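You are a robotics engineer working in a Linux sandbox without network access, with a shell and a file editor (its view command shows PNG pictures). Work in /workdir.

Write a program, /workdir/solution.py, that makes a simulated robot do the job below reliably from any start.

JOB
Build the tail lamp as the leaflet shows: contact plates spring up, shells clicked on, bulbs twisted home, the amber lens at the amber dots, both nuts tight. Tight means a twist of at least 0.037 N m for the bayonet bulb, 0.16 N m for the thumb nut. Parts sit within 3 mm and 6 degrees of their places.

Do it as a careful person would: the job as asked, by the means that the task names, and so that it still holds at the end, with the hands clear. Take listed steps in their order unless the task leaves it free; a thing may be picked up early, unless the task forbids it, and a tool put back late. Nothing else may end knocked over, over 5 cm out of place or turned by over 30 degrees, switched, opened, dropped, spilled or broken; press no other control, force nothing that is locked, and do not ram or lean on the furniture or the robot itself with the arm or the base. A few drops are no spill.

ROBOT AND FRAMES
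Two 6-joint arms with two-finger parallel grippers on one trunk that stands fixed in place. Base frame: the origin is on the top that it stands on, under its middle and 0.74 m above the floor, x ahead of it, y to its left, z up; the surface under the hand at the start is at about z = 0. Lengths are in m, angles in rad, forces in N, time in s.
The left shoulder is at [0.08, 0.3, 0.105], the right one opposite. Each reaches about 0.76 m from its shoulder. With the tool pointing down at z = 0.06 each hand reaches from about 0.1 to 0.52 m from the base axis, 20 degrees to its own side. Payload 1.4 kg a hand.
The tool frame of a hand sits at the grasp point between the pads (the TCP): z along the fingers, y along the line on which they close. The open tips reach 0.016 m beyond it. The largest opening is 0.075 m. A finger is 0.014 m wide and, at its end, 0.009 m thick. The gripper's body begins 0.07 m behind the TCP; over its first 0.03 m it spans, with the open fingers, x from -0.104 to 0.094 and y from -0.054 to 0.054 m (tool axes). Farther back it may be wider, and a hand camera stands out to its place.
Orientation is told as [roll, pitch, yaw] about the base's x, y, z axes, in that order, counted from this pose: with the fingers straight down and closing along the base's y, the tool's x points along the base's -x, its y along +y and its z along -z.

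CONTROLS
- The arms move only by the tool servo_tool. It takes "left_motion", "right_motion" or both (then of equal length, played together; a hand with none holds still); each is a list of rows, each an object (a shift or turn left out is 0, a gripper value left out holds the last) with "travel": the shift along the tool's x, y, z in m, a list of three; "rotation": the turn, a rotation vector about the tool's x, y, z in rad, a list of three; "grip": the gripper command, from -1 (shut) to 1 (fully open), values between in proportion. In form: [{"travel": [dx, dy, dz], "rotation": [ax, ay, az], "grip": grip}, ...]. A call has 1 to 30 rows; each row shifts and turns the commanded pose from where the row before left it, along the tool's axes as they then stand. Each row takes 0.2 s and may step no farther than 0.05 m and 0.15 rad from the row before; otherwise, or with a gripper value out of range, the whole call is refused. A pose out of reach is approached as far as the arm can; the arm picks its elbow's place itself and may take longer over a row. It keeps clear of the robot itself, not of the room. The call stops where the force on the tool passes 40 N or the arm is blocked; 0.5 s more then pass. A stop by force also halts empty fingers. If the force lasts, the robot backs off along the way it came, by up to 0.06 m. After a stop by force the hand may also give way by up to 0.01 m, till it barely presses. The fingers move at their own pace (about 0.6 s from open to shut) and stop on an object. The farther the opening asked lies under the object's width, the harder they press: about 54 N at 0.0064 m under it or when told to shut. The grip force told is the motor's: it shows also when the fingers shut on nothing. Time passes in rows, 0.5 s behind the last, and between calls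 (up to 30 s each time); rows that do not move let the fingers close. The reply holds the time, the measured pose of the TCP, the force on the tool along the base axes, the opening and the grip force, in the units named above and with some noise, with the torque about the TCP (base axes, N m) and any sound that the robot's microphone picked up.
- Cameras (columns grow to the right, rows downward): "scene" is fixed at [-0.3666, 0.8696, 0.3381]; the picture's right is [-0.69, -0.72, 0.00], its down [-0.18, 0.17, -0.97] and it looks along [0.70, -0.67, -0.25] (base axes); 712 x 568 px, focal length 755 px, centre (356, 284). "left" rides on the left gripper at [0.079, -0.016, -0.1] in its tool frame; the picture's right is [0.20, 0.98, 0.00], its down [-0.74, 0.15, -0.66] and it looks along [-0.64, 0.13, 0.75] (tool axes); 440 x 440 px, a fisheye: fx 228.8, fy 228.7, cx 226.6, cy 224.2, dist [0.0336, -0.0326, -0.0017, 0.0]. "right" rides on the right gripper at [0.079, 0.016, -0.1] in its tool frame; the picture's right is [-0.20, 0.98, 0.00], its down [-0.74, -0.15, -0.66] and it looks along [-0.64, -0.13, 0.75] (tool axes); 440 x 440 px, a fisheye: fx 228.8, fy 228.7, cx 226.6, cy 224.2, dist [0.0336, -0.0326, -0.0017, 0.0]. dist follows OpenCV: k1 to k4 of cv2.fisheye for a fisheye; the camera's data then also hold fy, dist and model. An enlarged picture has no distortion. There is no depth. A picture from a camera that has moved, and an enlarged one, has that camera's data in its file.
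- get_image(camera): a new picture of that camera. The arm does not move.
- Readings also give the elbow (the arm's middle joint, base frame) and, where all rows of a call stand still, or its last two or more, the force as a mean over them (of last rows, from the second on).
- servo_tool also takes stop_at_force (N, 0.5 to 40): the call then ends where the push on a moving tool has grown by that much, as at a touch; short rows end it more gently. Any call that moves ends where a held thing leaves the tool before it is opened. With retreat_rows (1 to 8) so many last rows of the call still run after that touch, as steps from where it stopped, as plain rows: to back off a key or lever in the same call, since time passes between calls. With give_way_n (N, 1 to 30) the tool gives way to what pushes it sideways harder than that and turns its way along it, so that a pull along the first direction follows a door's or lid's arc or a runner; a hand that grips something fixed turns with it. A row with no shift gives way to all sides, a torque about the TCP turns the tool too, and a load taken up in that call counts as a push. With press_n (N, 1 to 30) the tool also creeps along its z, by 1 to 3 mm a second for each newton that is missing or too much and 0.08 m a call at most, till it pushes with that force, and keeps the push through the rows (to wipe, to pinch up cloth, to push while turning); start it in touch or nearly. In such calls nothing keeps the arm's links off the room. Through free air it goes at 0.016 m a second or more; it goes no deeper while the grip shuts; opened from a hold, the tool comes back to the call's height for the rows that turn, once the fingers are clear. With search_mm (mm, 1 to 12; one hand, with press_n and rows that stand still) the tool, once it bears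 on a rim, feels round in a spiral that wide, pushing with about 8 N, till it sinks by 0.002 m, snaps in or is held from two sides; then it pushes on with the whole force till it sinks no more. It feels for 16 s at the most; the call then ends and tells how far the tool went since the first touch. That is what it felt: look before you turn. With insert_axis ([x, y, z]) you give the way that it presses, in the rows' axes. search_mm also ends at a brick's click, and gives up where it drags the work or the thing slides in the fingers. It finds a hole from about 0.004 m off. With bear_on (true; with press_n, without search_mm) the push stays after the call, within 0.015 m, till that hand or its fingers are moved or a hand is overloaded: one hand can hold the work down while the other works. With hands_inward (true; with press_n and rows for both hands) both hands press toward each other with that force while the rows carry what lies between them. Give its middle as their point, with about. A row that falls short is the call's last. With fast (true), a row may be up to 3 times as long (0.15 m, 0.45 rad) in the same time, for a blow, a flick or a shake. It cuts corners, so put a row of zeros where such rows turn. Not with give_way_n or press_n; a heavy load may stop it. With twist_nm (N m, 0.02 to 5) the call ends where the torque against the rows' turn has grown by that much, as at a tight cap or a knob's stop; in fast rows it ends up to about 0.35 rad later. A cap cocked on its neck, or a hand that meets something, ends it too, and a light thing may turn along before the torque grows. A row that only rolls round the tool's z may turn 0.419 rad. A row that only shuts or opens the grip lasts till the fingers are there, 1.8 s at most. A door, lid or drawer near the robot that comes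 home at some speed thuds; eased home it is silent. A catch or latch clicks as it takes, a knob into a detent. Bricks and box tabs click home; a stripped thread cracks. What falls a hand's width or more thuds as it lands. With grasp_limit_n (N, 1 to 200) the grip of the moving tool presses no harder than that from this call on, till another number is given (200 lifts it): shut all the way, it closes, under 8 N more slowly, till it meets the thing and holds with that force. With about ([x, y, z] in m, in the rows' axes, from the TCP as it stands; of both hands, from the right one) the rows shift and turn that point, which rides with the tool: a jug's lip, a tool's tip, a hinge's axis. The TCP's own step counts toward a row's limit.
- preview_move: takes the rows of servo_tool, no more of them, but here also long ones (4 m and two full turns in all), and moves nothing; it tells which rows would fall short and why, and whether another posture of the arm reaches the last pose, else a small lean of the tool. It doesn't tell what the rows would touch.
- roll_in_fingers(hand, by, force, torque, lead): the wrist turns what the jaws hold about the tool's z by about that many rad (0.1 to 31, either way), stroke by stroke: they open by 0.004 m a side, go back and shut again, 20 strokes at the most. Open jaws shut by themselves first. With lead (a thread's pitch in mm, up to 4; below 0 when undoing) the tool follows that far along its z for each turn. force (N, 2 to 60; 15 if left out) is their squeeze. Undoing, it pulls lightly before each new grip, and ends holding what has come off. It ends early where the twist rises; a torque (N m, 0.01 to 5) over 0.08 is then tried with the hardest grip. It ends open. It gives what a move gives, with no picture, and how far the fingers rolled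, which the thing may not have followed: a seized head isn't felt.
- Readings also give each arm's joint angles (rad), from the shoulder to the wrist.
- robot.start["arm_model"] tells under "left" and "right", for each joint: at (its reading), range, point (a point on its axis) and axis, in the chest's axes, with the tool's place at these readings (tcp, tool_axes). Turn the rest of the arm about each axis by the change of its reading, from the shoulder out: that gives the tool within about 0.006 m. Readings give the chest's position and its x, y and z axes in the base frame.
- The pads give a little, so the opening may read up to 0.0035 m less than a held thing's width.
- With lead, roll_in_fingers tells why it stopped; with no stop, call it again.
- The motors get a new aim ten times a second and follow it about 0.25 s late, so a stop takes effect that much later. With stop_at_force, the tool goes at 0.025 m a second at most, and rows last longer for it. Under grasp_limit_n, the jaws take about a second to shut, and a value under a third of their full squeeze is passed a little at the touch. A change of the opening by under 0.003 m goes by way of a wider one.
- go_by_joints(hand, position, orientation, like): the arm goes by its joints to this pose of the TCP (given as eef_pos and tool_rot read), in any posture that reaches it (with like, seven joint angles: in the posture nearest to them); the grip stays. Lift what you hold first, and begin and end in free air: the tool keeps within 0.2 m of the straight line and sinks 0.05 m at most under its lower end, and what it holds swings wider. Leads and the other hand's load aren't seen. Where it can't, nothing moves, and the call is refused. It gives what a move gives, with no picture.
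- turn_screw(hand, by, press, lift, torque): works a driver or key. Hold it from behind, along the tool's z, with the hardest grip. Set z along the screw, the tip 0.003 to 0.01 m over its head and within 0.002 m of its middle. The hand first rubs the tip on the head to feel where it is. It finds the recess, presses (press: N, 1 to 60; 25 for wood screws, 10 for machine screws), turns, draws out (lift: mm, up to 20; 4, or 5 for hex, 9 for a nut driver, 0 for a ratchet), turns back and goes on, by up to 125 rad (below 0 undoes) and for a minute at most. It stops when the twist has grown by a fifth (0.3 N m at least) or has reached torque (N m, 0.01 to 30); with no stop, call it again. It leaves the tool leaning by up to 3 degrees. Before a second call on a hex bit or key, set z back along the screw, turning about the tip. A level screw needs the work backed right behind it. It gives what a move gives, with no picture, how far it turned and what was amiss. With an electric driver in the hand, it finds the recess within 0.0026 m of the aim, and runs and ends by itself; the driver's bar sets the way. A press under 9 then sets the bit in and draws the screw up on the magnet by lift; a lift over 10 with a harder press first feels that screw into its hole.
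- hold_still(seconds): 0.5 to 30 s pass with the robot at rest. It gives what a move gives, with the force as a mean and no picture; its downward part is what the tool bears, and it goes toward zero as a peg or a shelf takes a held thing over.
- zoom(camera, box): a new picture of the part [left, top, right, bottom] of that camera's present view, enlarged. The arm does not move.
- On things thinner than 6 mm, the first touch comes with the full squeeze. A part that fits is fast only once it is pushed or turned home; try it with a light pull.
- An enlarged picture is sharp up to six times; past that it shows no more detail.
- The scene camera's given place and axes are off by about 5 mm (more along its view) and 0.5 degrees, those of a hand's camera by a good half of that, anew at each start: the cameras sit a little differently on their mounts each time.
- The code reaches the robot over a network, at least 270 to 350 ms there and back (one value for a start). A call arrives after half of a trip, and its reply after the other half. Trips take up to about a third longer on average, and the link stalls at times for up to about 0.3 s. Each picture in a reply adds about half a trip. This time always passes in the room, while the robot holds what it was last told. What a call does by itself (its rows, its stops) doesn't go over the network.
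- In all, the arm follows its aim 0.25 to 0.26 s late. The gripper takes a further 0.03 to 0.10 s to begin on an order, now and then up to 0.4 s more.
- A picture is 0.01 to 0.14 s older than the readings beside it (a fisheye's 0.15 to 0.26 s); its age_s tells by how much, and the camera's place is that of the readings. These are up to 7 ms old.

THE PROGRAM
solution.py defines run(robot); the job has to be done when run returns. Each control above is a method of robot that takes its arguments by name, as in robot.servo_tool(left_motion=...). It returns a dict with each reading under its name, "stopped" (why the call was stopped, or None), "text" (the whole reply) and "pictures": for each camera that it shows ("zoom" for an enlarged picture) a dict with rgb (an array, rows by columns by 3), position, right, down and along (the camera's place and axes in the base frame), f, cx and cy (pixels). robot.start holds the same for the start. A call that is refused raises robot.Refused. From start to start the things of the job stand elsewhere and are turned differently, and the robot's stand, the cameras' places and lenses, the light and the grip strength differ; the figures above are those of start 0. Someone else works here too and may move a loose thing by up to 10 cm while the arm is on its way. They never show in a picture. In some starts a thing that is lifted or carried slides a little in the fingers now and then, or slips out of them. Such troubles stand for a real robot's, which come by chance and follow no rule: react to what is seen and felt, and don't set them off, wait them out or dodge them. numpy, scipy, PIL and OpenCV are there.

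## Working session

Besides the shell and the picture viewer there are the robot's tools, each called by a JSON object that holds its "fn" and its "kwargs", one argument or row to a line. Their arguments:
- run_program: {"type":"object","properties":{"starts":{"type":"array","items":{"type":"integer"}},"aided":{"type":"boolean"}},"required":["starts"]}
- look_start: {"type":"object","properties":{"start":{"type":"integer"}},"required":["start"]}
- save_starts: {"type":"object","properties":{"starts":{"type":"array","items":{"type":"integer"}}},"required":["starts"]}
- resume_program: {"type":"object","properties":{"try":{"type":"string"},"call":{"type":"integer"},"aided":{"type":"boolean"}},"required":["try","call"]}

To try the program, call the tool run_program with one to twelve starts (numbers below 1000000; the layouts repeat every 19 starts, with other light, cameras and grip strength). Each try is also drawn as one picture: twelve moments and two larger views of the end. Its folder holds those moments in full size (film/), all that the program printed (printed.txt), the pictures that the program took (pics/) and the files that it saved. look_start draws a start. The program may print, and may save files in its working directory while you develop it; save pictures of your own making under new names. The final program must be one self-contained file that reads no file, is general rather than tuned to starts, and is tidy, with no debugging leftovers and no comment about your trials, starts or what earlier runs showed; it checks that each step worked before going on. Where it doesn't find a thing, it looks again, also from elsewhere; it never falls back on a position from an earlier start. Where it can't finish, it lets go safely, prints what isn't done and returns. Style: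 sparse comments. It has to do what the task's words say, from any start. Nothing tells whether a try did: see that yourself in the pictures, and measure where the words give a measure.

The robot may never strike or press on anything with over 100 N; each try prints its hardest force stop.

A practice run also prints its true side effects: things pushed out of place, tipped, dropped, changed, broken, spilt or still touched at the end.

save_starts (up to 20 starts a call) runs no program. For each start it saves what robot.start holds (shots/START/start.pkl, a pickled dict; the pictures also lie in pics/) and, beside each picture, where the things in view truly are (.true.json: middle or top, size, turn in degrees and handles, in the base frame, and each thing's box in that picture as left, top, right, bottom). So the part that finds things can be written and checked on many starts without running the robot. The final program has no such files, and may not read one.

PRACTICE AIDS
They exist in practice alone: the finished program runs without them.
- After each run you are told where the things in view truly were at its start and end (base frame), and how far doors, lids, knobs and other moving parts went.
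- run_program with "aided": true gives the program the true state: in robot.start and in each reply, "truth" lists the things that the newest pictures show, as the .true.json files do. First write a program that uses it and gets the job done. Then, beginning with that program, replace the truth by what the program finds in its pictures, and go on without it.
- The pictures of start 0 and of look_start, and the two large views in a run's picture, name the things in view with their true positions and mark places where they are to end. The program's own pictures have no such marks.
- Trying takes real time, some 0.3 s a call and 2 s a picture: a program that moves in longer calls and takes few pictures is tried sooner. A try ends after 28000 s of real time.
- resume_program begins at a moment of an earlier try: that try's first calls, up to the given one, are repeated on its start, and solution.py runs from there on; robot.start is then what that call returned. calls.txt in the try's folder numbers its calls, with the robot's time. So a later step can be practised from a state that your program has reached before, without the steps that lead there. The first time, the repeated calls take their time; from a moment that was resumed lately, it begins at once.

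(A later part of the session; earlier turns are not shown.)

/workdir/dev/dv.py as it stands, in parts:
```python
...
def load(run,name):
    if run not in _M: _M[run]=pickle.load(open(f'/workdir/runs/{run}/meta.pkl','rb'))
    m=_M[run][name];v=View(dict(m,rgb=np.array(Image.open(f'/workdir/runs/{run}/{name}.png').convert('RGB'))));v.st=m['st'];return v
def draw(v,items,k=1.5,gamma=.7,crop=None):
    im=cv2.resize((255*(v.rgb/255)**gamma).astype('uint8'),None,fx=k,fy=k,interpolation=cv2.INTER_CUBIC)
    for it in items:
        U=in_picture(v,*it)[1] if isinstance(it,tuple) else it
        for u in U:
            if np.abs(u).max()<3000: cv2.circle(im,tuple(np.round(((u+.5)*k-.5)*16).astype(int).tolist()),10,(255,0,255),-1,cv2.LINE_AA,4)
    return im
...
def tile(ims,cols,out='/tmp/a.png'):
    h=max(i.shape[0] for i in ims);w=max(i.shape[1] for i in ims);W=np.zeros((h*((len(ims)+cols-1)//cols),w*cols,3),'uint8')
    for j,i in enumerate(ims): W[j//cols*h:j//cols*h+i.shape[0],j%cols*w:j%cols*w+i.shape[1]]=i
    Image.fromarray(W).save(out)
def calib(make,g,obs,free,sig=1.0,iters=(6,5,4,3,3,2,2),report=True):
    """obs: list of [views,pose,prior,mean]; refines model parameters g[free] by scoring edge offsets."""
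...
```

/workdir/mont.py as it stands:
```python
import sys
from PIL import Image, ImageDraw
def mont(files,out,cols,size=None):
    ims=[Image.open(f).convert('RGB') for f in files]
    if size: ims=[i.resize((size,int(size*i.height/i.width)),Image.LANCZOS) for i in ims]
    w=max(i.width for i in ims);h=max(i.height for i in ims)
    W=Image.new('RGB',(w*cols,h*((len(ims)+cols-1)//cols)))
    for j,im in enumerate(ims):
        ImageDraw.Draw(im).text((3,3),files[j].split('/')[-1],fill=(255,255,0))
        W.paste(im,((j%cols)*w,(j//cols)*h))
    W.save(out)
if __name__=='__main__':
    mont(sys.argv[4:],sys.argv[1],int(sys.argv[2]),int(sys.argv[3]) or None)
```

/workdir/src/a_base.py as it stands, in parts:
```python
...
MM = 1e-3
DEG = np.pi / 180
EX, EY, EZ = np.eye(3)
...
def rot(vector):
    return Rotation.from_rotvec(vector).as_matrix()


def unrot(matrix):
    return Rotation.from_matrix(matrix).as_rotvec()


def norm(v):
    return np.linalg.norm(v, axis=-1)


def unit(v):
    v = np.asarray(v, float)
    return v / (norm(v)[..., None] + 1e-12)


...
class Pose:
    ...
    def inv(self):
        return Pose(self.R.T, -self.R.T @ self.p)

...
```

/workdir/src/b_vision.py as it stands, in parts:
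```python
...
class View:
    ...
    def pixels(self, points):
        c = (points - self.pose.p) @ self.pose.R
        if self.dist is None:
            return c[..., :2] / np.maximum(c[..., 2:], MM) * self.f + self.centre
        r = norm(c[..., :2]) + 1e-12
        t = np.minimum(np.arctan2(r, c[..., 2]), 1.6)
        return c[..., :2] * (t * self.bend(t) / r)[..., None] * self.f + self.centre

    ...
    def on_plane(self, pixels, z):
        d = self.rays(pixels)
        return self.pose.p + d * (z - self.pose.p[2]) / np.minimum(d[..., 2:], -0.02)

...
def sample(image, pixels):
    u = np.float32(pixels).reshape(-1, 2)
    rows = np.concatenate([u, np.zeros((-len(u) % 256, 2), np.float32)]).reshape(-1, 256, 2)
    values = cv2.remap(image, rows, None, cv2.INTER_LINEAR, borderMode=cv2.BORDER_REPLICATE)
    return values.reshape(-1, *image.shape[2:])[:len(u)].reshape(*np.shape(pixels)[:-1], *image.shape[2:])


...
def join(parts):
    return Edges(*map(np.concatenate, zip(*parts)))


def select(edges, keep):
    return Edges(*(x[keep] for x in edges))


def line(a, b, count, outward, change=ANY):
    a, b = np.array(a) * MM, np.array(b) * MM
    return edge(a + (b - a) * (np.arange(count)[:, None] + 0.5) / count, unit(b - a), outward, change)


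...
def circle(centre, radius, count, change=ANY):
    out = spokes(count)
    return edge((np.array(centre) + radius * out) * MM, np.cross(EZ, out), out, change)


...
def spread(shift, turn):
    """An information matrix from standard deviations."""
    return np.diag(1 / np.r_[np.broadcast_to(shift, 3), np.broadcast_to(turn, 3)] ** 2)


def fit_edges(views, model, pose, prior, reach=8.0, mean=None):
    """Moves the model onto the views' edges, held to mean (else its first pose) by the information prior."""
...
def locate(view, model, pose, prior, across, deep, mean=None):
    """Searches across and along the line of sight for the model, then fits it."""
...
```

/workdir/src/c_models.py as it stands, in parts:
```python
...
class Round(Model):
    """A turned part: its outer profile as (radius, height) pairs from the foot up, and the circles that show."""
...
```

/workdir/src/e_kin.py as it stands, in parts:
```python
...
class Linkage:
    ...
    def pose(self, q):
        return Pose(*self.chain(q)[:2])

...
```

View /workdir/start0/pics/000_scene.png

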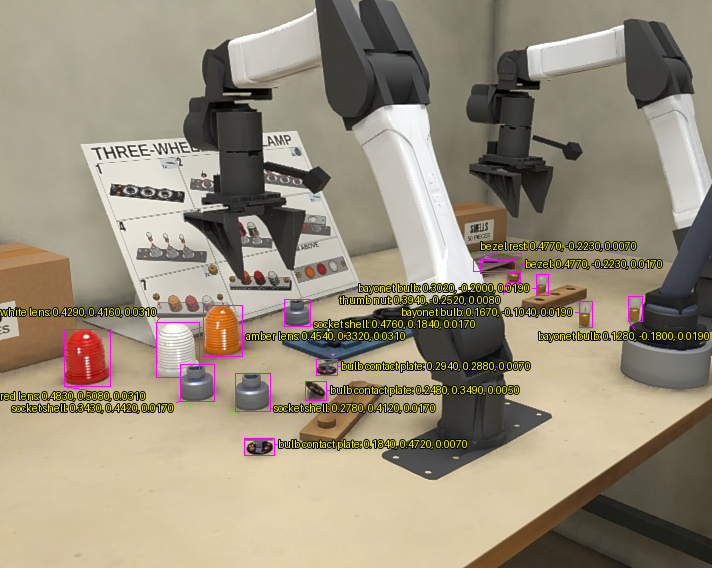

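```bash
cd /workdir && cat dev/m3.py dev/m8.py dev/m7.py; ls runs/004_start8 runs/006_start8 runs/005_start8 | head -150 | tr '\n' ' '; python3 -c "
import json;d=json.load(open('shots/0/pics/000_scene.true.json')) if 0 else None
import glob;print(glob.glob('shots/0/*')+glob.glob('shots/0/pics/*'))"
```

```text
from geo0 import *
from kin0 import Kin
res=pickle.load(open('fits.pkl','rb'))
V={k:load(*k) for k in res}
def qs(v,h): return np.array(v.st[h+'_joint angles'])[Kin.J]
def predict(v,h,K,x,dq):
    q=qs(v,h);Rt,pt=rpy(v.st[h+'_tool_rot']),np.array(v.st[h+'_eef_pos'])
    Ra,pa=K.fk(q);Rb,pb=K.fk(q+dq)
    Rn=Rb@Ra.T@Rt;pn=pt+pb-pa
    return Rn@rv(x[:3])@Rt.T@v.R, pn+Rn@(Rt.T@(v.p-pt)+x[3:6])
groups=[('005_start8','left'),('005_start8','right'),('005_start13','right')]
def armfit(run,h):
    ks=[k for k in res if k[0]==run and h in k[1]];st=V[ks[0]].st;K=Kin(st['arm_model'][h],np.array([0,0,.105]))
    def f(x):
        o=[]
        for k in ks:
            R,p=predict(V[k],h,K,x[6:],x[:6]);o.append(np.r_[(res[k][1]-p)*1000,np.degrees(lg(res[k][0]@R.T))*3])
        return np.r_[np.ravel(o),x[:6]/.03,x[6:9]/.006,x[9:]/.003]
    r=least_squares(f,np.zeros(12),loss='soft_l1');return ks,K,r
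if __name__=='__main__':
  for run,h in groups:
    ks,K,r=armfit(run,h)
    for k in ks:
        R,p=predict(V[k],h,K,r.x[6:],r.x[:6]);O=res[k][4]
        res[k]=(*fitjig(V[k],O,G,R,p,False),O)
  g=dict(G);names=['pa','pz','ba','bb','bz','bz0','dx','dy','dr','dz','sx','sy','sr','sz']
  for it in range(3):
    obs={}
    for k,(R,p,n,e,O) in res.items():
        P,T,W,tag=jig(g,(p-O)*1000);obs[k]=search(V[k],cv2.GaussianBlur(V[k].im,(0,0),.6),P/1000+O,T,W,R,p,2)
    H=np.zeros((len(names),)*2);b=np.zeros(len(names));bytag={}
    for k,(R,p,n,e,O) in res.items():
        q,nn,ok,_=obs[k];eye=(p-O)*1000
        def f(x):
            gg=dict(g,**{a:g[a]+x[6+i] for i,a in enumerate(names)})
            return ((V[k].proj(jig(gg,eye)[0][ok]/1000+O,R@rv(x[:3]),p+x[3:6])-q[ok])*nn[ok]).sum(1)
        x0=np.zeros(6+len(names));r0=f(x0);J=np.array([(f(x0+1e-5*e)-r0)/1e-5 for e in np.eye(len(x0))]).T
        w=1/(1+(r0/.3)**2);A=J.T@(J*w[:,None]);c=J.T@(r0*w)
        S=A[6:,:6]@np.linalg.inv(A[:6,:6]);H+=A[6:,6:]-S@A[:6,6:];b+=c[6:]-S@c[:6]
    d=-np.linalg.solve(H,b)
    for a,x in zip(names,d): g[a]+=x
    print({a:round(float(g[a]),2) for a in names})
    for k,(R,p,n,e,O) in list(res.items()): res[k]=(*fitjig(V[k],O,g,R,p,False),O)
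    print(np.mean([r[2] for r in res.values()]),np.mean([r[3] for r in res.values()]))
  pickle.dump(res,open('fits.pkl','wb'));pickle.dump(g,open('g.pkl','wb'))
  for run,h in groups:
    ks,K,r=armfit(run,h);e=r.fun[:-12].reshape(-1,6)
    print(run,h,'dq',np.degrees(r.x[:6]).round(2),'cam',np.degrees(r.x[6:9]).round(2),(r.x[9:]*1000).round(1),'rms mm',e[:,:3].std(0).round(2),'deg',(e[:,3:].std(0)/3).round(2))
from dv import *
from scipy.optimize import least_squares
def verts(g): return dict(a=(g['w0'],g['t0'],14),k=(g['w1'],g['t1'],g['z1']),o=(g['w2'],g['t2'],g['z2']),b0=(-g['b0'],g['y0'],15),b1=(-g['b1'],g['y1'],-30))
def edges(g,w):
    out=[];w=w+2*g['gap']*(w>1)
    for k in(-1,1):
        V=lambda x,y,z:(x,k*(y+w/2),z);v=verts(g)
        out+=[line(V(*v['a']),V(*v['k']),14,k*EY),line(V(*v['k']),V(*v['o']),14,k*EY),line(V(g['wt'],0.8,16),V(g['wt'],1.8,16),6,EZ)]
        if w>20: out+=[line(V(*v['b0']),V(*v['b1']),22,-k*EY)]
    return join(out)
g=dict(w0=2.5,t0=2.6,w1=5,t1=6.5,z1=-12,w2=8,t2=14,z2=-35,wt=2.5,b0=3,y0=0,b1=14,y1=0,gap=1.)
mount={('8','left'):[-4.3,2,-3.1],('8','right'):[2.2,3.2,-2.6],('13','right'):[4.4,-3.1,-1.9]}
obs=[]
for i,((s,h),d) in enumerate(mount.items()):
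    for gr in(1,0,-1):
        v=load('005_start'+s,f'fing_{h}_{gr}');T=Pose(rpy(v.st[h+'_tool_rot']),v.st[h+'_eef_pos']);v.base=(T.inv@v.told).shifted(np.array(d)*MM)
        im=v.smooth;m=np.uint8((im.max(2)<np.percentile(im[380:].max(2),30)+32)&(im.max(2)-im.min(2)<22));m=cv2.morphologyEx(m,cv2.MORPH_OPEN,np.ones((3,3)))
        n,l=cv2.connectedComponents(m);m=np.uint8(np.isin(l,[k for k in np.unique(l[-1]) if k]));m=cv2.morphologyEx(m,cv2.MORPH_CLOSE,np.ones((5,5)))
        v.sd=cv2.GaussianBlur(cv2.distanceTransform(1-m,2,5)-cv2.distanceTransform(m,2,5),(0,0),1);obs.append((v,i,v.st[h+'_grip_width']*1000))
names=list(g);from scipy.ndimage import map_coordinates as mc
def f(x):
    gg=dict(zip(names,x));o=[(x[:len(names)]-list(g.values()))/4]
    for v,i,w in obs:
        m=x[len(names)+6*i:][:6];v.pose=v.base.moved(m*[MM,MM,MM,DEG,DEG,DEG]);u=v.pixels(edges(gg,w).points)
        o.append(mc(v.sd,u.T[::-1],order=1,mode='nearest')*v.shows(u))
    o.append((x[len(names):].reshape(3,6)/[1.5,1.5,2.5,.2,.2,.2]).ravel())
    return np.concatenate(o)
x=np.r_[list(g.values()),np.zeros(18)]
for sc in(5,2,.7): x=least_squares(f,x,loss='cauchy',f_scale=sc,diff_step=None).x
r=f(x);g2=dict(zip(names,x));print({k:round(float(v),2) for k,v in g2.items()});print(x[len(names):].reshape(3,6),np.median(np.abs(r)))
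tile([draw(v,[v.pixels(edges(g2,w).points)],k=.9) for v,i,w in obs[:3]+obs[6:]],3)
from dv import *
pose6,_=pickle.load(open('pose6.pkl','rb'))
def V6(n):
    v=load('006_start8',n);v.pose=Pose(pose6[n[:2]][0],pose6[n[:2]][1]+[0,0,.00045]);return v
def run(make,g,sets,free):
    obs=[]
    for run_,n,c in sets:
        if run_==6: v=V6(n);pr=spread(.01,[.03,.03,.01])
        else: v=load('004_start8',n);pr=spread(.01,[.05,.05,.01])
        P=Pose(p=c);m=make(g);P=locate(v,m,P,pr,.02,.02).pose
        obs.append([[v],P,pr,Pose(p=P.p)])
    g=calib(make,g,obs,free,iters=(10,8,6,4,3,3,2,2))
    for o in obs:
        f=fit_edges(o[0],make(g),o[1],o[2],2,o[3]);print('  %.2f'%f.share,o[1].p*1000,o[1].z)
    return [draw(o[0][0],[(make(g),o[1])],k=.9) for o in obs]
ims=[]
shell=lambda g:Round([(g['r']-.5,0),(g['r'],.5),(g['r'],g['z1']),(g['r2'],g['z2']),(g['rn'],g['z2']+.01),(g['rn'],g['h'])],[(g['r'],.5),(g['r'],g['z1']),(g['r2'],g['z2']),(g['rn'],g['h']),(g['rb'],g['zb'])],bore=(g['rb']+1,20))
ims+=run(shell,dict(r=19,z1=19.5,r2=17,z2=21.5,rn=10.5,h=33,rb=8,zb=31.8),[(6,'L4_shell',[.34,.252,0]),(6,'L2_shell',[.34,.252,0]),(6,'L5_shell',[.216,.147,0]),(4,'shell_a',[.34,.252,0]),(4,'shell_b',[.34,.252,0])],['z1','r2','z2','rn','h','rb','zb'])
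def lens(g):
    pr=[(g['r'],0),(g['r'],g['z1']),(g['ra'],g['z1']+.01),(g['rb'],34),(g['r40'],40),(g['r45'],45),(g['r50'],50),(g['r54'],54),(g['r58'],57.5),(g['r60'],60),(0,61.2)]
    return Round(pr,[(g['r'],0),(g['r'],g['z1'])]+pr[3:-1:1][:0])
ims+=run(lens,dict(r=26,z1=7,ra=23,rb=22.3,r40=21.4,r45=20,r50=17.5,r54=14.5,r58=10.5,r60=5.5),[(6,'L3_lens',[.437,.219,0]),(6,'L2_lens',[.437,.219,0])],['z1','ra','rb','r40','r45','r50','r54','r58','r60'])
def bulb(g):
    gl=[(g['R']*np.cos(t),g['zc']+g['R']*np.sin(t)) for t in np.radians([-20,0,20,40,60,80,90])]
    return Round([(g['r']-1.2,0),(g['r'],g['z0']),(g['r'],g['z1']),(g['r']-.3,g['z1']+.5)]+gl,[(g['r'],g['z0']),(g['r'],g['z1'])])
ims+=run(bulb,dict(r=7.5,z0=1.5,z1=18,R=9.5,zc=27.7),[(6,'R3_bulb',[.339,-.217,0]),(6,'R2_bulb',[.339,-.217,0]),(4,'bulb_a',[.339,-.217,0]),(4,'bulb_b',[.223,-.144,0])],['z0','z1','R','zc'])
nut=lambda g:Round([(g['rb'],0),(g['rb'],g['z0']-.01),(g['r']-1,g['z0']),(g['r'],g['z0']+1),(g['r'],g['h'])],[(g['r'],g['z0']+1),(g['r'],g['h']),(g['ri'],g['h'])],bore=(g['ri'],0))
ims+=run(nut,dict(rb=8,z0=4,r=11.8,h=15,ri=3.2),[(6,'R2_nut',[.378,-.265,0]),(4,'nut_a',[.378,-.265,0])],['z0','rb','h','ri'])
tile([cv2.resize(i,None,fx=.8,fy=.8,interpolation=cv2.INTER_AREA) for i in ims],5)
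runs/004_start8: bezel_a.png bezel_a_full.png bulb_a.png bulb_a_full.png bulb_b.png bulb_b_full.png calls.txt film film.png log.txt meta.pkl nut_a.png nut_a_full.png pics plate_a.png plate_a_full.png plate_b.png plate_b_full.png plate_c.png plate_c_full.png plate_inv_a.png plate_inv_a_full.png plate_inv_b.png plate_inv_b_full.png printed.txt seat_a.png seat_a_full.png seat_b.png seat_b_full.png shell_a.png shell_a_full.png shell_b.png shell_b_full.png solution.py stud_a.png stud_a_full.png  runs/005_start8: calls.txt film film.png fing_left_-1.png fing_left_-1_full.png fing_left_0.png fing_left_0_full.png fing_left_1.png fing_left_1_full.png fing_right_-1.png fing_right_-1_full.png fing_right_0.png fing_right_0_full.png fing_right_1.png fing_right_1_full.png grip_left.png grip_right.png jig_left_0.png jig_left_1.png jig_left_10.png jig_left_11.png jig_left_12.png jig_left_13.png jig_left_14.png jig_left_15.png jig_left_16.png jig_left_17.png jig_left_18.png jig_left_19.png jig_left_2.png jig_left_20.png jig_left_21.png jig_left_3.png jig_left_4.png jig_left_5.png jig_left_6.png jig_left_7.png jig_left_8.png jig_left_9.png jig_right_0.png jig_right_1.png jig_right_10.png jig_right_11.png jig_right_12.png jig_right_13.png jig_right_14.png jig_right_15.png jig_right_16.png jig_right_17.png jig_right_18.png jig_right_19.png jig_right_2.png jig_right_20.png jig_right_21.png jig_right_3.png jig_right_4.png jig_right_5.png jig_right_6.png jig_right_7.png jig_right_8.png jig_right_9.png log.txt meta.pkl pics printed.txt scene_jig.png solution.py  runs/006_start8: L0_end.png L0_full.png L0_s0.png L0_s1.png L1_end.png L1_full.png L1_s0.png L1_s1.png L2_end.png L2_full.png L2_lens.png L2_s0.png L2_shell.png L3_end.png L3_full.png L3_lens.png L3_plate.png L3_s0.png L3_s1.png L4_end.png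 L4_full.png L4_plate.png L4_shell.png L5_end.png L5_full.png L5_s0.png L5_shell.png R0_end2.png R0_full.png R0_s1.png R0_s2.png R1_bez.png R1_bulb.png R1_end2.png R1_full.png R1_nut.png R1_s2.png R2_bulb.png R2_end2.png R2_full.png R2_nut.png R3_bulb.png ['shots/0/start.pkl', 'shots/0/pics', 'shots/0/pics/000_scene.png', 'shots/0/pics/000_left.json', 'shots/0/pics/000_left.png', 'shots/0/pics/000_scene.json', 'shots/0/pics/000_scene.true.json', 'shots/0/pics/000_right.true.json', 'shots/0/pics/000_right.png', 'shots/0/pics/000_left.true.json', 'shots/0/pics/000_right.json']
```

```bash
cd /workdir && python3 mont.py /tmp/a.png 4 400 runs/004_start8/plate_{a,b,c,inv_a,inv_b}.png runs/006_start8/L{3,4}_plate.png runs/004_start8/seat_a.png; cat shots/8/pics/000_scene.true.json | head -c 1500
```

```text
{"time_s": 0.0, "things": [{"name": "bulb contact plate", "centre": [0.253, 0.395, 0.008], "size": [0.027, 0.028, 0.014], "yaw": 66.0, "tilt": 133, "foot_top_z": [-0.007, 0.022]}, {"name": "bulb contact plate", "centre": [0.193, 0.299, 0.007], "size": [0.027, 0.028, 0.014], "yaw": -34.0, "tilt": 0, "foot_top_z": [0.0, 0.014], "box": [203, 313, 218, 327]}, {"name": "bulb contact plate", "centre": [0.28, 0.182, 0.007], "size": [0.027, 0.028, 0.014], "yaw": 26.0, "tilt": 0, "foot_top_z": [0.0, 0.014], "box": [278, 286, 294, 300]}, {"name": "amber lens", "centre": [0.437, 0.219, 0.031], "size": [0.052, 0.052, 0.061], "yaw": 136.0, "tilt": 0, "foot_top_z": [0.0, 0.061], "box": [279, 193, 306, 226]}, {"name": "red lens", "centre": [0.465, 0.417, 0.031], "size": [0.052, 0.052, 0.061], "yaw": -100.0, "tilt": 0, "foot_top_z": [0.0, 0.061], "box": [187, 166, 211, 190]}, {"name": "white lens", "centre": [0.44, 0.339, 0.031], "size": [0.052, 0.052, 0.061], "yaw": 105.0, "tilt": 0, "foot_top_z":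 [0.0, 0.061], "box": [221, 177, 248, 210]}, {"name": "bezel", "centre": [0.486, -0.251, 0.017], "size": [0.276, 0.058, 0.005], "yaw": -88.0, "tilt": 0, "foot_top_z": [0.014, 0.019], "box": [465, 219, 604, 275]}, {"name": "socket shell", "centre": [0.353, 0.353, 0.017], "size": [0.038, 0.038, 0.033], "yaw": 82.0, "tilt": 0, "foot_top_z": [0.0, 0.033], "box": [200, 223, 222, 245]}, {"name": "bayonet bulb", "centre": [0.223, -0.144, 0.019], "size": [0.019, 0.019, 0.037], "yaw": -94.0, "tilt": 0, "foo
```

View /tmp/a.png

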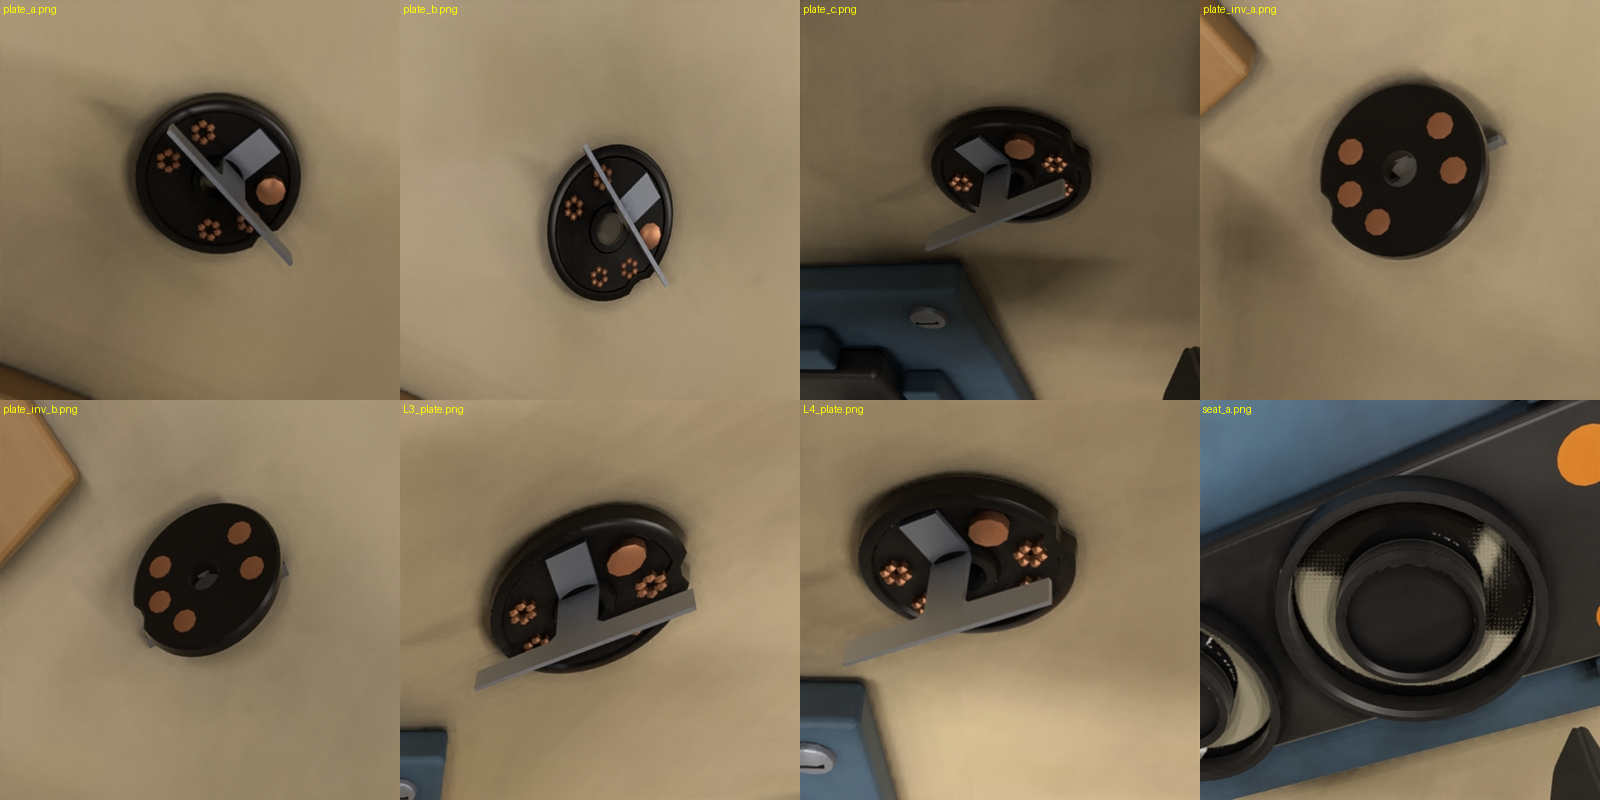

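```bash
cd /workdir && cat dev/e5.py dev/m10.py; cd dev; python3 m10.py | head -90
```

```text
import pickle
def run(robot):
    st=robot.start;K=Linkage(st['arm_model']['left'],np.array(st['chest position']));L=[]
    P=lambda r:Pose(Rotation.from_euler('xyz',r['left_tool_rot']).as_matrix()@TOOL_DOWN,r['left_eef_pos'])
    cmd=[P(st)]
    def go(tag,T,n=1,**k):
        d=T.minus(cmd[0]);rows=[];c=cmd[0]
        for i in range(n):
            nx=cmd[0].moved(d*(i+1)/n);s=c.inv@nx;rows.append(dict(travel=s.p.tolist(),rotation=unrot(s.R).tolist()));c=nx
        r=robot.servo_tool(left_motion=rows,**k);cmd[0]=T;L.append((tag,T.R,T.p,{a:b for a,b in r.items() if a!='pictures'}));pickle.dump(L,open('id.pkl','wb'))
    def hold(s):
        r=robot.hold_still(seconds=s);L.append(('hold',cmd[0].R,cmd[0].p,{a:b for a,b in r.items() if a!='pictures'}))
    A=Pose(rot([0,0,-.5])@TOOL_DOWN,[.36,.12,.09])
    go('far',A,8);hold(.5);hold(2);go('zero',A);go('zero',A,4)
    for d,n in(([0,0,-20],2),([0,0,20],2),([0,0,-5],1),([0,0,-5],1),([0,0,-5],1),([0,0,15],8),([0,0,-15],8),([5,0,0],1),([5,0,0],1),([-3,0,0],1),([-3,0,0],3),([0,5,0],1),([0,-3,0],1),([0,-2,0],1),([0,1,0],1),([0,0,-2],1),([0,0,-2],1),([0,0,-2],1),([1,0,0],1),([-1,0,0],1),([-1,0,0],1),([0,0,20],1)):
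        go(str(d)+str(n),cmd[0].shifted(np.array(d)*MM),n)
    hold(1)
    go('stopf',cmd[0].shifted([0,0,-.015]),3,stop_at_force=20)
    go('up',cmd[0].shifted([0,0,.015]),3,stop_at_force=20)
    for a in(10,-10,-2,2,1,1):
        go('rz%d'%a,cmd[0].moved(np.r_[0,0,0,0,0,a*DEG]),2)
    for a in(2,-2,-1,1):
        go('rx%d'%a,cmd[0].moved(np.r_[0,0,0,a*DEG,0,0]),1)
    for i in range(3):
        B=Pose(rot([0,0,-.5+.3*i])@rot([0,-.2,0])@TOOL_DOWN,[.3,.25,.13]);go('B',B,6);go('A+',A.shifted([0,0,.01]),6);go('A',A,3);go('A-',A.shifted([0,0,-.005]),1)
    pickle.dump(L,open('id.pkl','wb'))
from dv import *
np.set_printoptions(precision=1)
L=pickle.load(open('../runs/008_start8/id.pkl','rb'));s=pickle.load(open('../shots/8/start.pkl','rb'));K=Linkage(s['arm_model']['left'],np.array(s['chest position']));q0=None;t0=0
for tag,R,p,r in L:
    T=Pose(rpy(r['left_tool_rot']),r['left_eef_pos']);qc=K.joints(R,p);q=K.joints(T.R,T.p);q0=qc if q0 is None else q0
    print(tag.ljust(13),'%.1f'%(r['t']-t0),(T.p-p)*1000,'dq',(qc-q0)/DEG,'e',(q-qc)/DEG,np.round(r['left_wrist_force']).astype(int));q0=qc;t0=r['t']
far           2.5 [-3.4 -0.7  0.3] dq [0. 0. 0. 0. 0. 0.] e [-0.3 -0.3  0.5  0.1 -0.2  0.2] [-6  4 -2]
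hold          1.4 [-2.5 -1.   0.5] dq [0. 0. 0. 0. 0. 0.] e [-0.3 -0.2  0.3  0.1 -0.2  0.2] [-6  3 -2]
hold          2.9 [-2.3 -1.1  0.5] dq [0. 0. 0. 0. 0. 0.] e [-0.3 -0.2  0.2  0.2 -0.2  0.2] [-6  3 -2]
zero          1.1 [-2.2 -1.1  0.5] dq [0. 0. 0. 0. 0. 0.] e [-0.3 -0.2  0.1  0.2 -0.2  0.2] [-4  3 -1]
zero          1.7 [-2.2 -1.1  0.5] dq [0. 0. 0. 0. 0. 0.] e [-0.3 -0.2  0.1  0.2 -0.2  0.2] [-4  3 -1]
[0, 0, -20]2  1.2 [-3.9 -0.3  2.4] dq [ 0.   0.3  4.  -4.4  0.   0. ] e [-0.3 -0.2 -0.2  1.  -0.2  0.2] [0 1 1]
[0, 0, 20]2   1.3 [ 0.8 -3.  -3.8] dq [ 0.  -0.3 -4.   4.4  0.   0. ] e [-0.3  0.2  0.6 -1.1 -0.2  0.1] [-2  1 -3]
[0, 0, -5]1   1.0 [-1.2 -1.   0.2] dq [ 0.   0.1  1.1 -1.1  0.   0. ] e [-0.1  0.  -0.1  0.2 -0.2  0.1] [0 0 1]
[0, 0, -5]1   1.1 [-3.7  0.4 -1.2] dq [ 0.   0.1  1.  -1.1  0.   0. ] e [-0.2  0.   0.4  0.4 -0.2  0.1] [ 5 -3  2]
[0, 0, -5]1   1.1 [-3.1  0.5  0. ] dq [ 0.   0.1  1.  -1.1  0.   0. ] e [-0.1 -0.2  0.4  0.3 -0.2  0.2] [ 3 -3  2]
[0, 0, 15]8   2.4 [ 1.9 -1.  -0.5] dq [ 0.  -0.2 -3.1  3.3  0.   0. ] e [ 0.1  0.1 -0.1 -0.4 -0.2  0.2] [-5  2 -2]
[0, 0, -15]8  2.5 [-1.5 -0.3  1.4] dq [ 0.   0.2  3.1 -3.3  0.   0. ] e [-0.1 -0.1 -0.2  0.5 -0.2  0.2] [0 0 2]
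[5, 0, 0]1    1.1 [-0.8 -1.6  0.9] dq [ 0.4  1.  -1.5  0.5  0.   0.4] e [-0.2 -0.1 -0.1  0.  -0.2 -0.2] [-5  3 -1]
[5, 0, 0]1    1.1 [ 0.4 -3.4  0. ] dq [ 0.4  1.  -1.6  0.5  0.   0.4] e [-0.3 -0.  -0.  -0.5 -0.2 -0.5] [-6  3 -1]
[-3, 0, 0]1   1.0 [ 0.6 -2.5 -1.4] dq [-0.2 -0.6  0.9 -0.3  0.  -0.2] e [-0.2  0.6 -0.5  0.1 -0.2 -0.3] [ 6 -4  2]
[-3, 0, 0]3   1.5 [ 0.  -0.7 -1. ] dq [-0.2 -0.6  0.9 -0.3  0.  -0.2] e [ 0.   0.4 -0.3  0.2 -0.2 -0.1] [ 6 -4  1]
[0, 5, 0]1    1.1 [-1.9 -1.4 -1.1] dq [ 0.6 -0.6  0.9 -0.3  0.   0.6] e [-0.2  0.5 -0.3  0.5 -0.2 -0.7] [ 6 -5  0]
[0, -3, 0]1   1.1 [-2.2 -0.6 -0.8] dq [-0.4  0.4 -0.5  0.2  0.  -0.4] e [-0.1  0.2 -0.   0.4 -0.2 -0.3] [-3  2 -3]
[0, -2, 0]1   1.0 [-2.2 -0.1 -0.4] dq [-0.2  0.2 -0.4  0.1  0.  -0.2] e [-0.1 -0.   0.2  0.2 -0.2 -0. ] [-4  3 -2]
[0, 1, 0]1    1.1 [-1.2 -0.9  0.5] dq [ 0.1 -0.1  0.2 -0.1  0.   0.1] e [-0.1  0.  -0.1  0.3 -0.2 -0.2] [-1  1 -1]
[0, 0, -2]1   1.1 [-1.6 -1.   1.8] dq [ 0.   0.   0.4 -0.4  0.   0. ] e [-0.1  0.  -0.4  0.7 -0.2 -0.2] [ 1 -1  1]
[0, 0, -2]1   1.1 [-1.8 -0.6  1.9] dq [ 0.   0.   0.4 -0.4  0.   0. ] e [-0.1  0.1 -0.4  0.8 -0.2 -0.2] [ 2 -2  2]
[0, 0, -2]1   1.0 [-2.6  0.2  1.3] dq [ 0.   0.   0.4 -0.4  0.   0. ] e [-0.1 -0.1 -0.1  0.7 -0.2 -0.2] [2 0 1]
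[1, 0, 0]1    1.1 [-2.5  0.3  1. ] dq [ 0.1  0.2 -0.3  0.1  0.   0.1] e [-0.  -0.2  0.1  0.5 -0.2 -0.2] [-6  3 -1]
[-1, 0, 0]1   1.1 [-1.7 -0.2  0.2] dq [-0.1 -0.2  0.3 -0.1  0.  -0.1] e [-0.1  0.  -0.   0.3 -0.2 -0.2] [ 1 -1  1]
[-1, 0, 0]1   1.0 [-1.  -0.1 -0.1] dq [-0.1 -0.2  0.3 -0.1  0.  -0.1] e [ 0.   0.2 -0.2  0.4 -0.2 -0.1] [ 3 -2  2]
[0, 0, 20]1   1.1 [ 1.4 -2.1 -5. ] dq [ 0.  -0.3 -4.   4.4  0.   0. ] e [-0.1  0.2  0.8 -1.4 -0.2 -0.1] [ 0  0 -3]
hold          1.9 [-0.1 -0.8 -3.9] dq [0. 0. 0. 0. 0. 0.] e [-0.   0.1  0.7 -0.8 -0.2 -0.1] [-1  0 -3]
stopf         1.5 [-2.4  0.4  0.8] dq [ 0.   0.2  3.1 -3.3  0.   0. ] e [-0.  -0.  -0.   0.6 -0.2 -0.1] [ 2 -2  2]
up            1.4 [ 0.8 -1.6 -2.1] dq [ 0.  -0.2 -3.1  3.3  0.   0. ] e [-0.   0.2  0.2 -0.5 -0.2 -0.1] [-1  0 -3]
rz10          1.3 [ 1.  -0.3 -1.5] dq [ 1.1 -0.2  0.3 -0.1  0.  -8.9] e [-0.1  0.3 -0.1 -0.2 -0.2  1.4] [ 5 -3 -1]
rz-10         1.3 [ 0.2 -0.4 -1.8] dq [-1.1  0.2 -0.3  0.1  0.   8.9] e [ 0.2  0.1  0.3 -0.4 -0.2 -1.2] [ 3 -2  1]
rz-2          1.2 [ 0.  -0.4 -1.6] dq [-0.2  0.  -0.   0.   0.   1.8] e [ 0.1  0.1  0.3 -0.3 -0.2 -0.7] [ 5 -2  0]
rz2           1.3 [-0.1  0.3 -2. ] dq [ 0.2 -0.   0.  -0.   0.  -1.8] e [ 0.   0.1  0.4 -0.3 -0.2  0.9] [ 6 -3  0]
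rz1           1.3 [-1.4 -0.2 -1. ] dq [ 0.1 -0.   0.  -0.   0.  -0.9] e [-0.1 -0.4  0.8 -0.5 -0.2  0.7] [ 6 -3  1]
rz1           1.3 [ 0.1 -0.4 -0.4] dq [ 0.1 -0.   0.  -0.   0.  -0.9] e [-0.1 -0.1  0.2 -0.3 -0.2  0.7] [-4  2 -3]
rx2           1.0 [ 0.7 -1.8  0. ] dq [-0.7  1.  -1.4  1.4  1.7 -0.7] e [ 0.1 -0.4  0.5 -0.9 -0.8  0.8] [-6  4 -2]
rx-2          1.1 [-1.8  1.  -1.4] dq [ 0.7 -1.   1.4 -1.4 -1.7  0.7] e [-0.3  0.5 -0.2  0.7  0.6 -0.1] [ 5 -4  1]
rx-1          1.1 [-1.5  1.5 -1.4] dq [ 0.4 -0.5  0.7 -0.7 -0.9  0.4] e [-0.2  0.2  0.1  0.3  0.7 -0.5] [ 6 -4  1]
rx1           1.1 [-0.4 -1.3 -0.6] dq [-0.4  0.5 -0.7  0.7  0.9 -0.4] e [-0.1 -0.2  0.4 -0.5 -0.3 -0.1] [-6  4 -2]
B             2.0 [-0.4  2.  -1.4] dq [ 17.7 -34.8  31.1  -7.3  -3.2  19.4] e [ 0.  -0.   0.3 -0.2  0.9 -1.2] [ 2 -1  2]
A+            2.1 [ 3.5 -0.9  1. ] dq [-18.3  34.3 -32.8   9.6   3.2 -18. ] e [ 0.2 -0.5  0.3 -1.1 -0.4  1. ] [-3  2 -2]
A             1.5 [-2.3  0.3  3. ] dq [ 0.   0.   2.2 -2.3  0.   0. ] e [ 0.  -0.3 -0.3  0.8 -0.4  0.3] [-1  0  3]
A-            1.0 [-3.6  1.3  2.4] dq [ 0.   0.1  1.1 -1.1  0.   0. ] e [ 0.  -0.3  0.   0.9 -0.4  0.4] [1 0 2]
B             2.1 [-0.3  0.5  1.3] dq [ 19.  -34.4  29.6  -6.7   0.1   1.8] e [-0.1  0.2 -0.5  0.6  0.4 -0.6] [3 0 2]
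A+            2.1 [ 2.5 -1.  -0.3] dq [-19.   34.3 -32.9  10.   -0.1  -1.8] e [-0.  -0.7  0.9 -1.5  0.2 -0.1] [-5  3 -2]
A             1.4 [-1.1  0.8  2.3] dq [ 0.   0.   2.2 -2.3  0.   0. ] e [-0.1 -0.3 -0.   0.4  0.3 -0.2] [0 0 2]
A-            1.1 [-1.5  1.6  1.9] dq [ 0.   0.1  1.1 -1.1  0.   0. ] e [-0.  -0.3  0.   0.5  0.3 -0.2] [0 0 2]
B             2.2 [-0.5  0.3 -0.7] dq [ 19.6 -34.3  29.5  -6.2   3.3 -14.4] e [ 0.2  0.4 -0.2  0.3 -0.5  1.1] [3 0 1]
A+            2.1 [ 3.8 -1.6  2.1] dq [-19.6  34.3 -32.8   9.5  -3.3  14.4] e [-0.   0.2 -0.9 -0.1  0.5 -0.8] [-6  4 -2]
A             1.5 [-0.7  0.9  3.1] dq [ 0.   0.   2.2 -2.3  0.   0. ] e [-0.1  0.1 -0.9  1.1  0.5 -0.6] [ 1 -1  1]
A-            1.1 [-0.1  1.4  3.5] dq [ 0.   0.1  1.1 -1.1  0.   0. ] e [ 0.   0.1 -0.9  1.1  0.5 -0.5] [0 0 2]
```

```bash
cd /workdir/dev && cat > m11.py <<'E'
from dv import *
pose6,_=pickle.load(open('pose6.pkl','rb'))
def V6(n):
    v=load('006_start8',n);v.pose=Pose(pose6[n[:2]][0],pose6[n[:2]][1]+[0,0,.00045]);return v
disc=Round([(12.5,0),(12.5,2.4),(12,3)],[(2.5,3)],change=-np.ones(3)/3**.5)
ims=[]
for v in [V6('L3_plate'),V6('L4_plate')]+[load('004_start8','plate_'+k) for k in 'abc']:
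    pr=spread(.01,[.03,.03,.01])
    m=np.uint8(v.smooth.max(2)<45);n,l,s,c=cv2.connectedComponentsWithStats(m);k=1+np.argmin(norm(c[1:]-v.size/2)+1e4*(s[1:,4]<2000))
    P=Pose(rot([0,0,26*DEG]),v.on_plane(c[k],.002)-[0,0,.002]);f=locate(v,disc,P,pr,.004,.015);P=f.pose
    print(f.share,P.p*1000,P.z,v.size)
    # rectified view of the plane z=3
    g=np.arange(-16,16,.08);X,Y=np.meshgrid(g,-g);W=P(np.stack([X,Y,0*X+2.5],-1)*MM);im=(255*(sample(v.rgb,v.pixels(W))/255)**.6).astype('uint8').copy()
    for t in range(-15,16,5): cv2.line(im,(int(200+t/.08),0),(int(200+t/.08),8),(255,255,0));cv2.line(im,(0,int(200+t/.08)),(8,int(200+t/.08)),(255,255,0))
    cv2.drawMarker(im,(200,200),(0,255,0),0,12);ims.append(im)
    cop=np.uint8((v.smooth[...,0]>1.45*v.smooth[...,1])&(v.smooth[...,0]>45));cop=cv2.morphologyEx(cop,cv2.MORPH_CLOSE,np.ones((7,7)));n,l,s,c=cv2.connectedComponentsWithStats(cop)
    for k in range(1,n):
        q=P.inv(v.on_plane(c[k],P.p[2]+.003))*1000
        if s[k,4]>60 and norm(q)<13: print('   ',q[:2],'r %.1f a %.0f'%(norm(q[:2]),np.arctan2(q[1],q[0])/DEG),s[k,4])
tile(ims,3)
E
python3 m11.py
```

```text
0.47959183673469385 [274.51 181.06   5.09] [-0.01  0.    1.  ] [440 440]
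    [-3.65  6.07] r 7.1 a 121 1264
    [2.02 8.02] r 8.3 a 76 732
    [-2.1  -7.52] r 7.8 a -106 589
    [ 3.9  -7.42] r 8.4 a -62 196
0.5257731958762887 [262.08 181.14  10.7 ] [0.02 0.   1.  ] [440 440]
    [-4.36  5.3 ] r 6.9 a 129 1314
    [1.13 7.4 ] r 7.5 a 81 756
    [-2.96 -7.63] r 8.2 a -111 649
    [ 2.94 -8.12] r 8.6 a -70 151
0.6875 [185.78 300.28   6.9 ] [ 0.01 -0.01  1.  ] [440 440]
    [-8.14 -0.18] r 8.1 a -179 447
    [-5.12 -6.35] r 8.2 a -129 397
    [3.46 7.49] r 8.2 a 65 803
    [8.07 2.21] r 8.4 a 15 142
    [ 7.45 -3.14] r 8.1 a -23 388
0.2708333333333333 [180.48 303.37   3.8 ] [0. 0. 1.] [440 440]
    [-1.37 -2.86] r 3.2 a -116 89
    [-0.35 -4.95] r 5.0 a -94 119
    [  2.33 -10.24] r 10.5 a -77 392
    [10.56  4.51] r 11.5 a 23 480
0.6836734693877551 [275.34 184.96   0.55] [-0.01 -0.03  1.  ] [440 440]
    [-4.4   5.81] r 7.3 a 127 595
    [1.46 7.68] r 7.8 a 79 375
    [-3.66 -7.15] r 8.0 a -117 317
    [7.62 5.54] r 9.4 a 36 82
```

View /tmp/a.png

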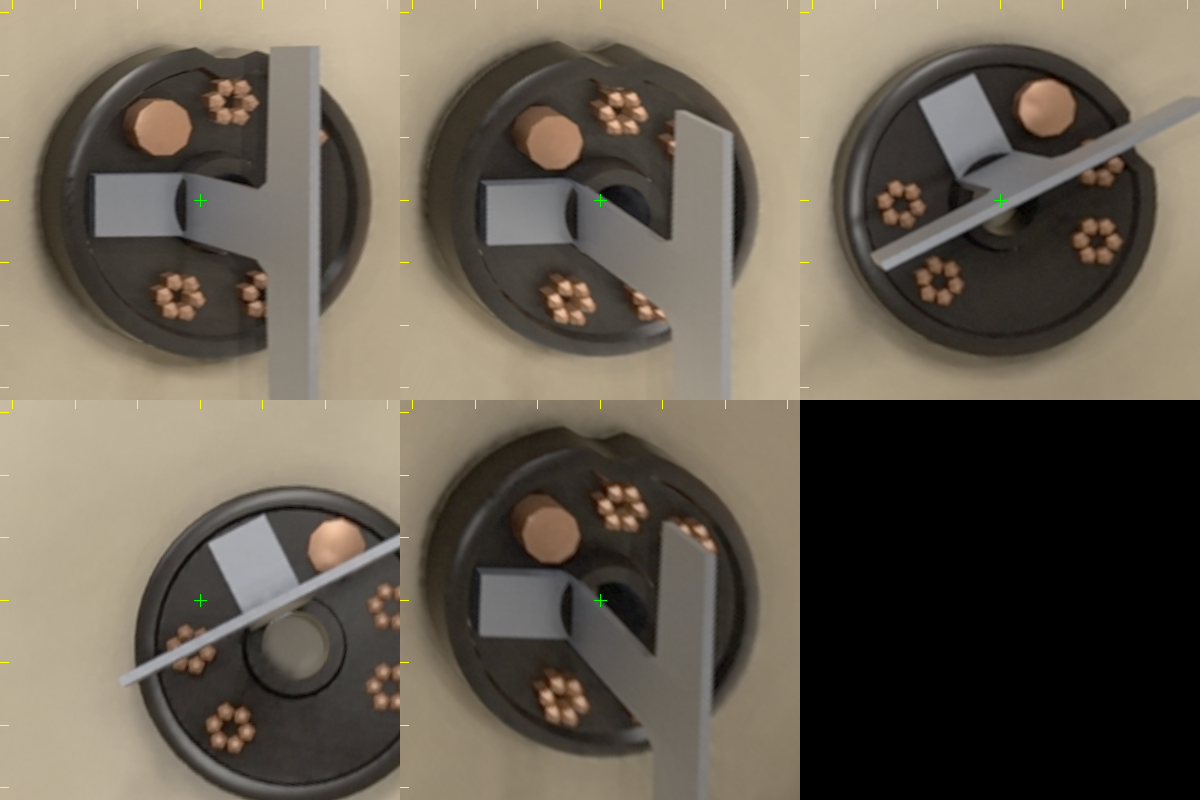

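```bash
cd /workdir/dev && cat > m12.py <<'E'
from dv import *
pose6,_=pickle.load(open('pose6.pkl','rb'))
def V6(n):
    v=load('006_start8',n);v.pose=Pose(pose6[n[:2]][0],pose6[n[:2]][1]+[0,0,.00045]);return v
DARK=-np.ones(3)/3**.5;COP=unit([1,.6,.3])
class Pl(Model):
    def __init__(s,g):
        s.g=g;s.disc=Round([(g['r']-.3,0),(g['r'],.5),(g['r'],g['h']-.8),(g['r']-.8,g['h'])],[(g['ri'],g['h'])],change=DARK);s.middle=EZ*.003;s.radius=.0135
    def edges(s,eye):
        g=s.g;d=s.disc.edges(eye);d=select(d,norm(d.points[:,:2])>.01);e=[d];x=g['bx'];k=np.sign(eye[0]/MM-x)*g['t']
        if eye[2]>0:
            for i in range(5):
                a=g['a%d'%i]*10*DEG;e.append(circle((g['rr']*np.cos(a),g['rr']*np.sin(a),g['rz' if i else 'dz']),g['rs' if i else 'ds'],12,COP))
            e+=[line((x-k,-g['y'],g['z1']),(x-k,g['y'],g['z1']),20,EZ),line((x+k,-g['y'],g['z0']),(x+k,-3,g['z0']),8,-EZ),line((x+k,g['y'],g['z0']),(x+k,3,g['z0']),8,-EZ)]
            for j in(-1,1): e+=[line((x,j*g['y'],g['z0']),(x,j*g['y'],g['z1']),4,j*EY),line((x,j*g['w'],5),(x,j*g['w'],g['z0']),6,j*EY),line((g['fx'],j*g['w'],g['fz']),(x-2,j*g['w'],g['fz']),5,j*EY,-DARK)]
            e.append(line((g['fx'],-2,g['fz']),(g['fx'],2,g['fz']),5,-EX,-DARK))
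        else:
            for i in range(5):
                a=g['a%d'%i]*10*DEG;e.append(circle((g['rr']*np.cos(a),g['rr']*np.sin(a),0),g['us'],12,COP))
        return join(e)
g=dict(r=13.4,h=3.5,ri=2.5,bx=-2.8,t=.3,rr=8.5,rz=3.5,dz=4,rs=2.1,ds=2.4,us=1.9,y=14,z0=11,z1=14,w=2.6,fx=-10,fz=3.4,a0=13,a1=8.6,a2=4.6,a3=-7,a4=-11.6)
obs=[]
for v,yaw,zs in [(V6('L3_plate'),26,.0005),(V6('L4_plate'),26,.0005)]+[(load('004_start8','plate_'+k),y,.01) for k,y in zip('abc',(-34,-34,26))]:
    pr=spread([.02,.02,zs],[.03,.03,.2] if zs>.005 else [.01,.01,.2])
    m=np.uint8(v.smooth.max(2)<60);n,l,s,c=cv2.connectedComponentsWithStats(m);k=1+np.argmin(norm(c[1:]-v.size/2)+1e4*(s[1:,4]<2000))
    P=Pose(rot([0,0,yaw*DEG]),v.on_plane(c[k],.002)-[0,0,.002]);f=locate(v,Pl(g),P,pr,.005,.012*(zs>.005));obs.append([[v],f.pose,pr,Pose(P.R,f.pose.p*[1,1,zs>.005])])
g=calib(Pl,g,obs,[k for k in g if k not in('us','ri')],iters=(10,8,6,4,3,3,2,2))
for o in obs: print(fit_edges(o[0],Pl(g),o[1],o[2],2,o[3]).share,o[1].p*1000,unrot(o[1].R)/DEG)
tile([draw(o[0][0],[(Pl(g),o[1])],k=1.6)[130:-130,110:-110] for o in obs],3)
E
python3 m12.py
```

```text
{'r': 13.2, 'h': 3.68, 'ri': 2.5, 'bx': -3.05, 't': 0.38, 'rr': 8.59, 'rz': 3.69, 'dz': 4.25, 'rs': 1.9, 'ds': 2.36, 'us': 1.9, 'y': 14.61, 'z0': 10.99, 'z1': 14.24, 'w': 2.75, 'fx': -10.85, 'fz': 3.63, 'a0': 13.03, 'a1': 8.53, 'a2': 4.08, 'a3': -6.5, 'a4': -11.49}
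0.625 [280.12 182.4   -0.16] [ 0.29  0.02 26.31]
0.4158415841584158 [275.54 179.03   0.11] [-0.12  0.15 27.23]
0.7688442211055276 [189.95 301.36  -2.88] [  0.59   1.21 -37.17]
0.8291457286432161 [188.9  304.27  -1.78] [  0.93   1.23 -37.3 ]
0.693069306930693 [281.35 182.95  -4.51] [ 1.68 -1.02 24.15]
```

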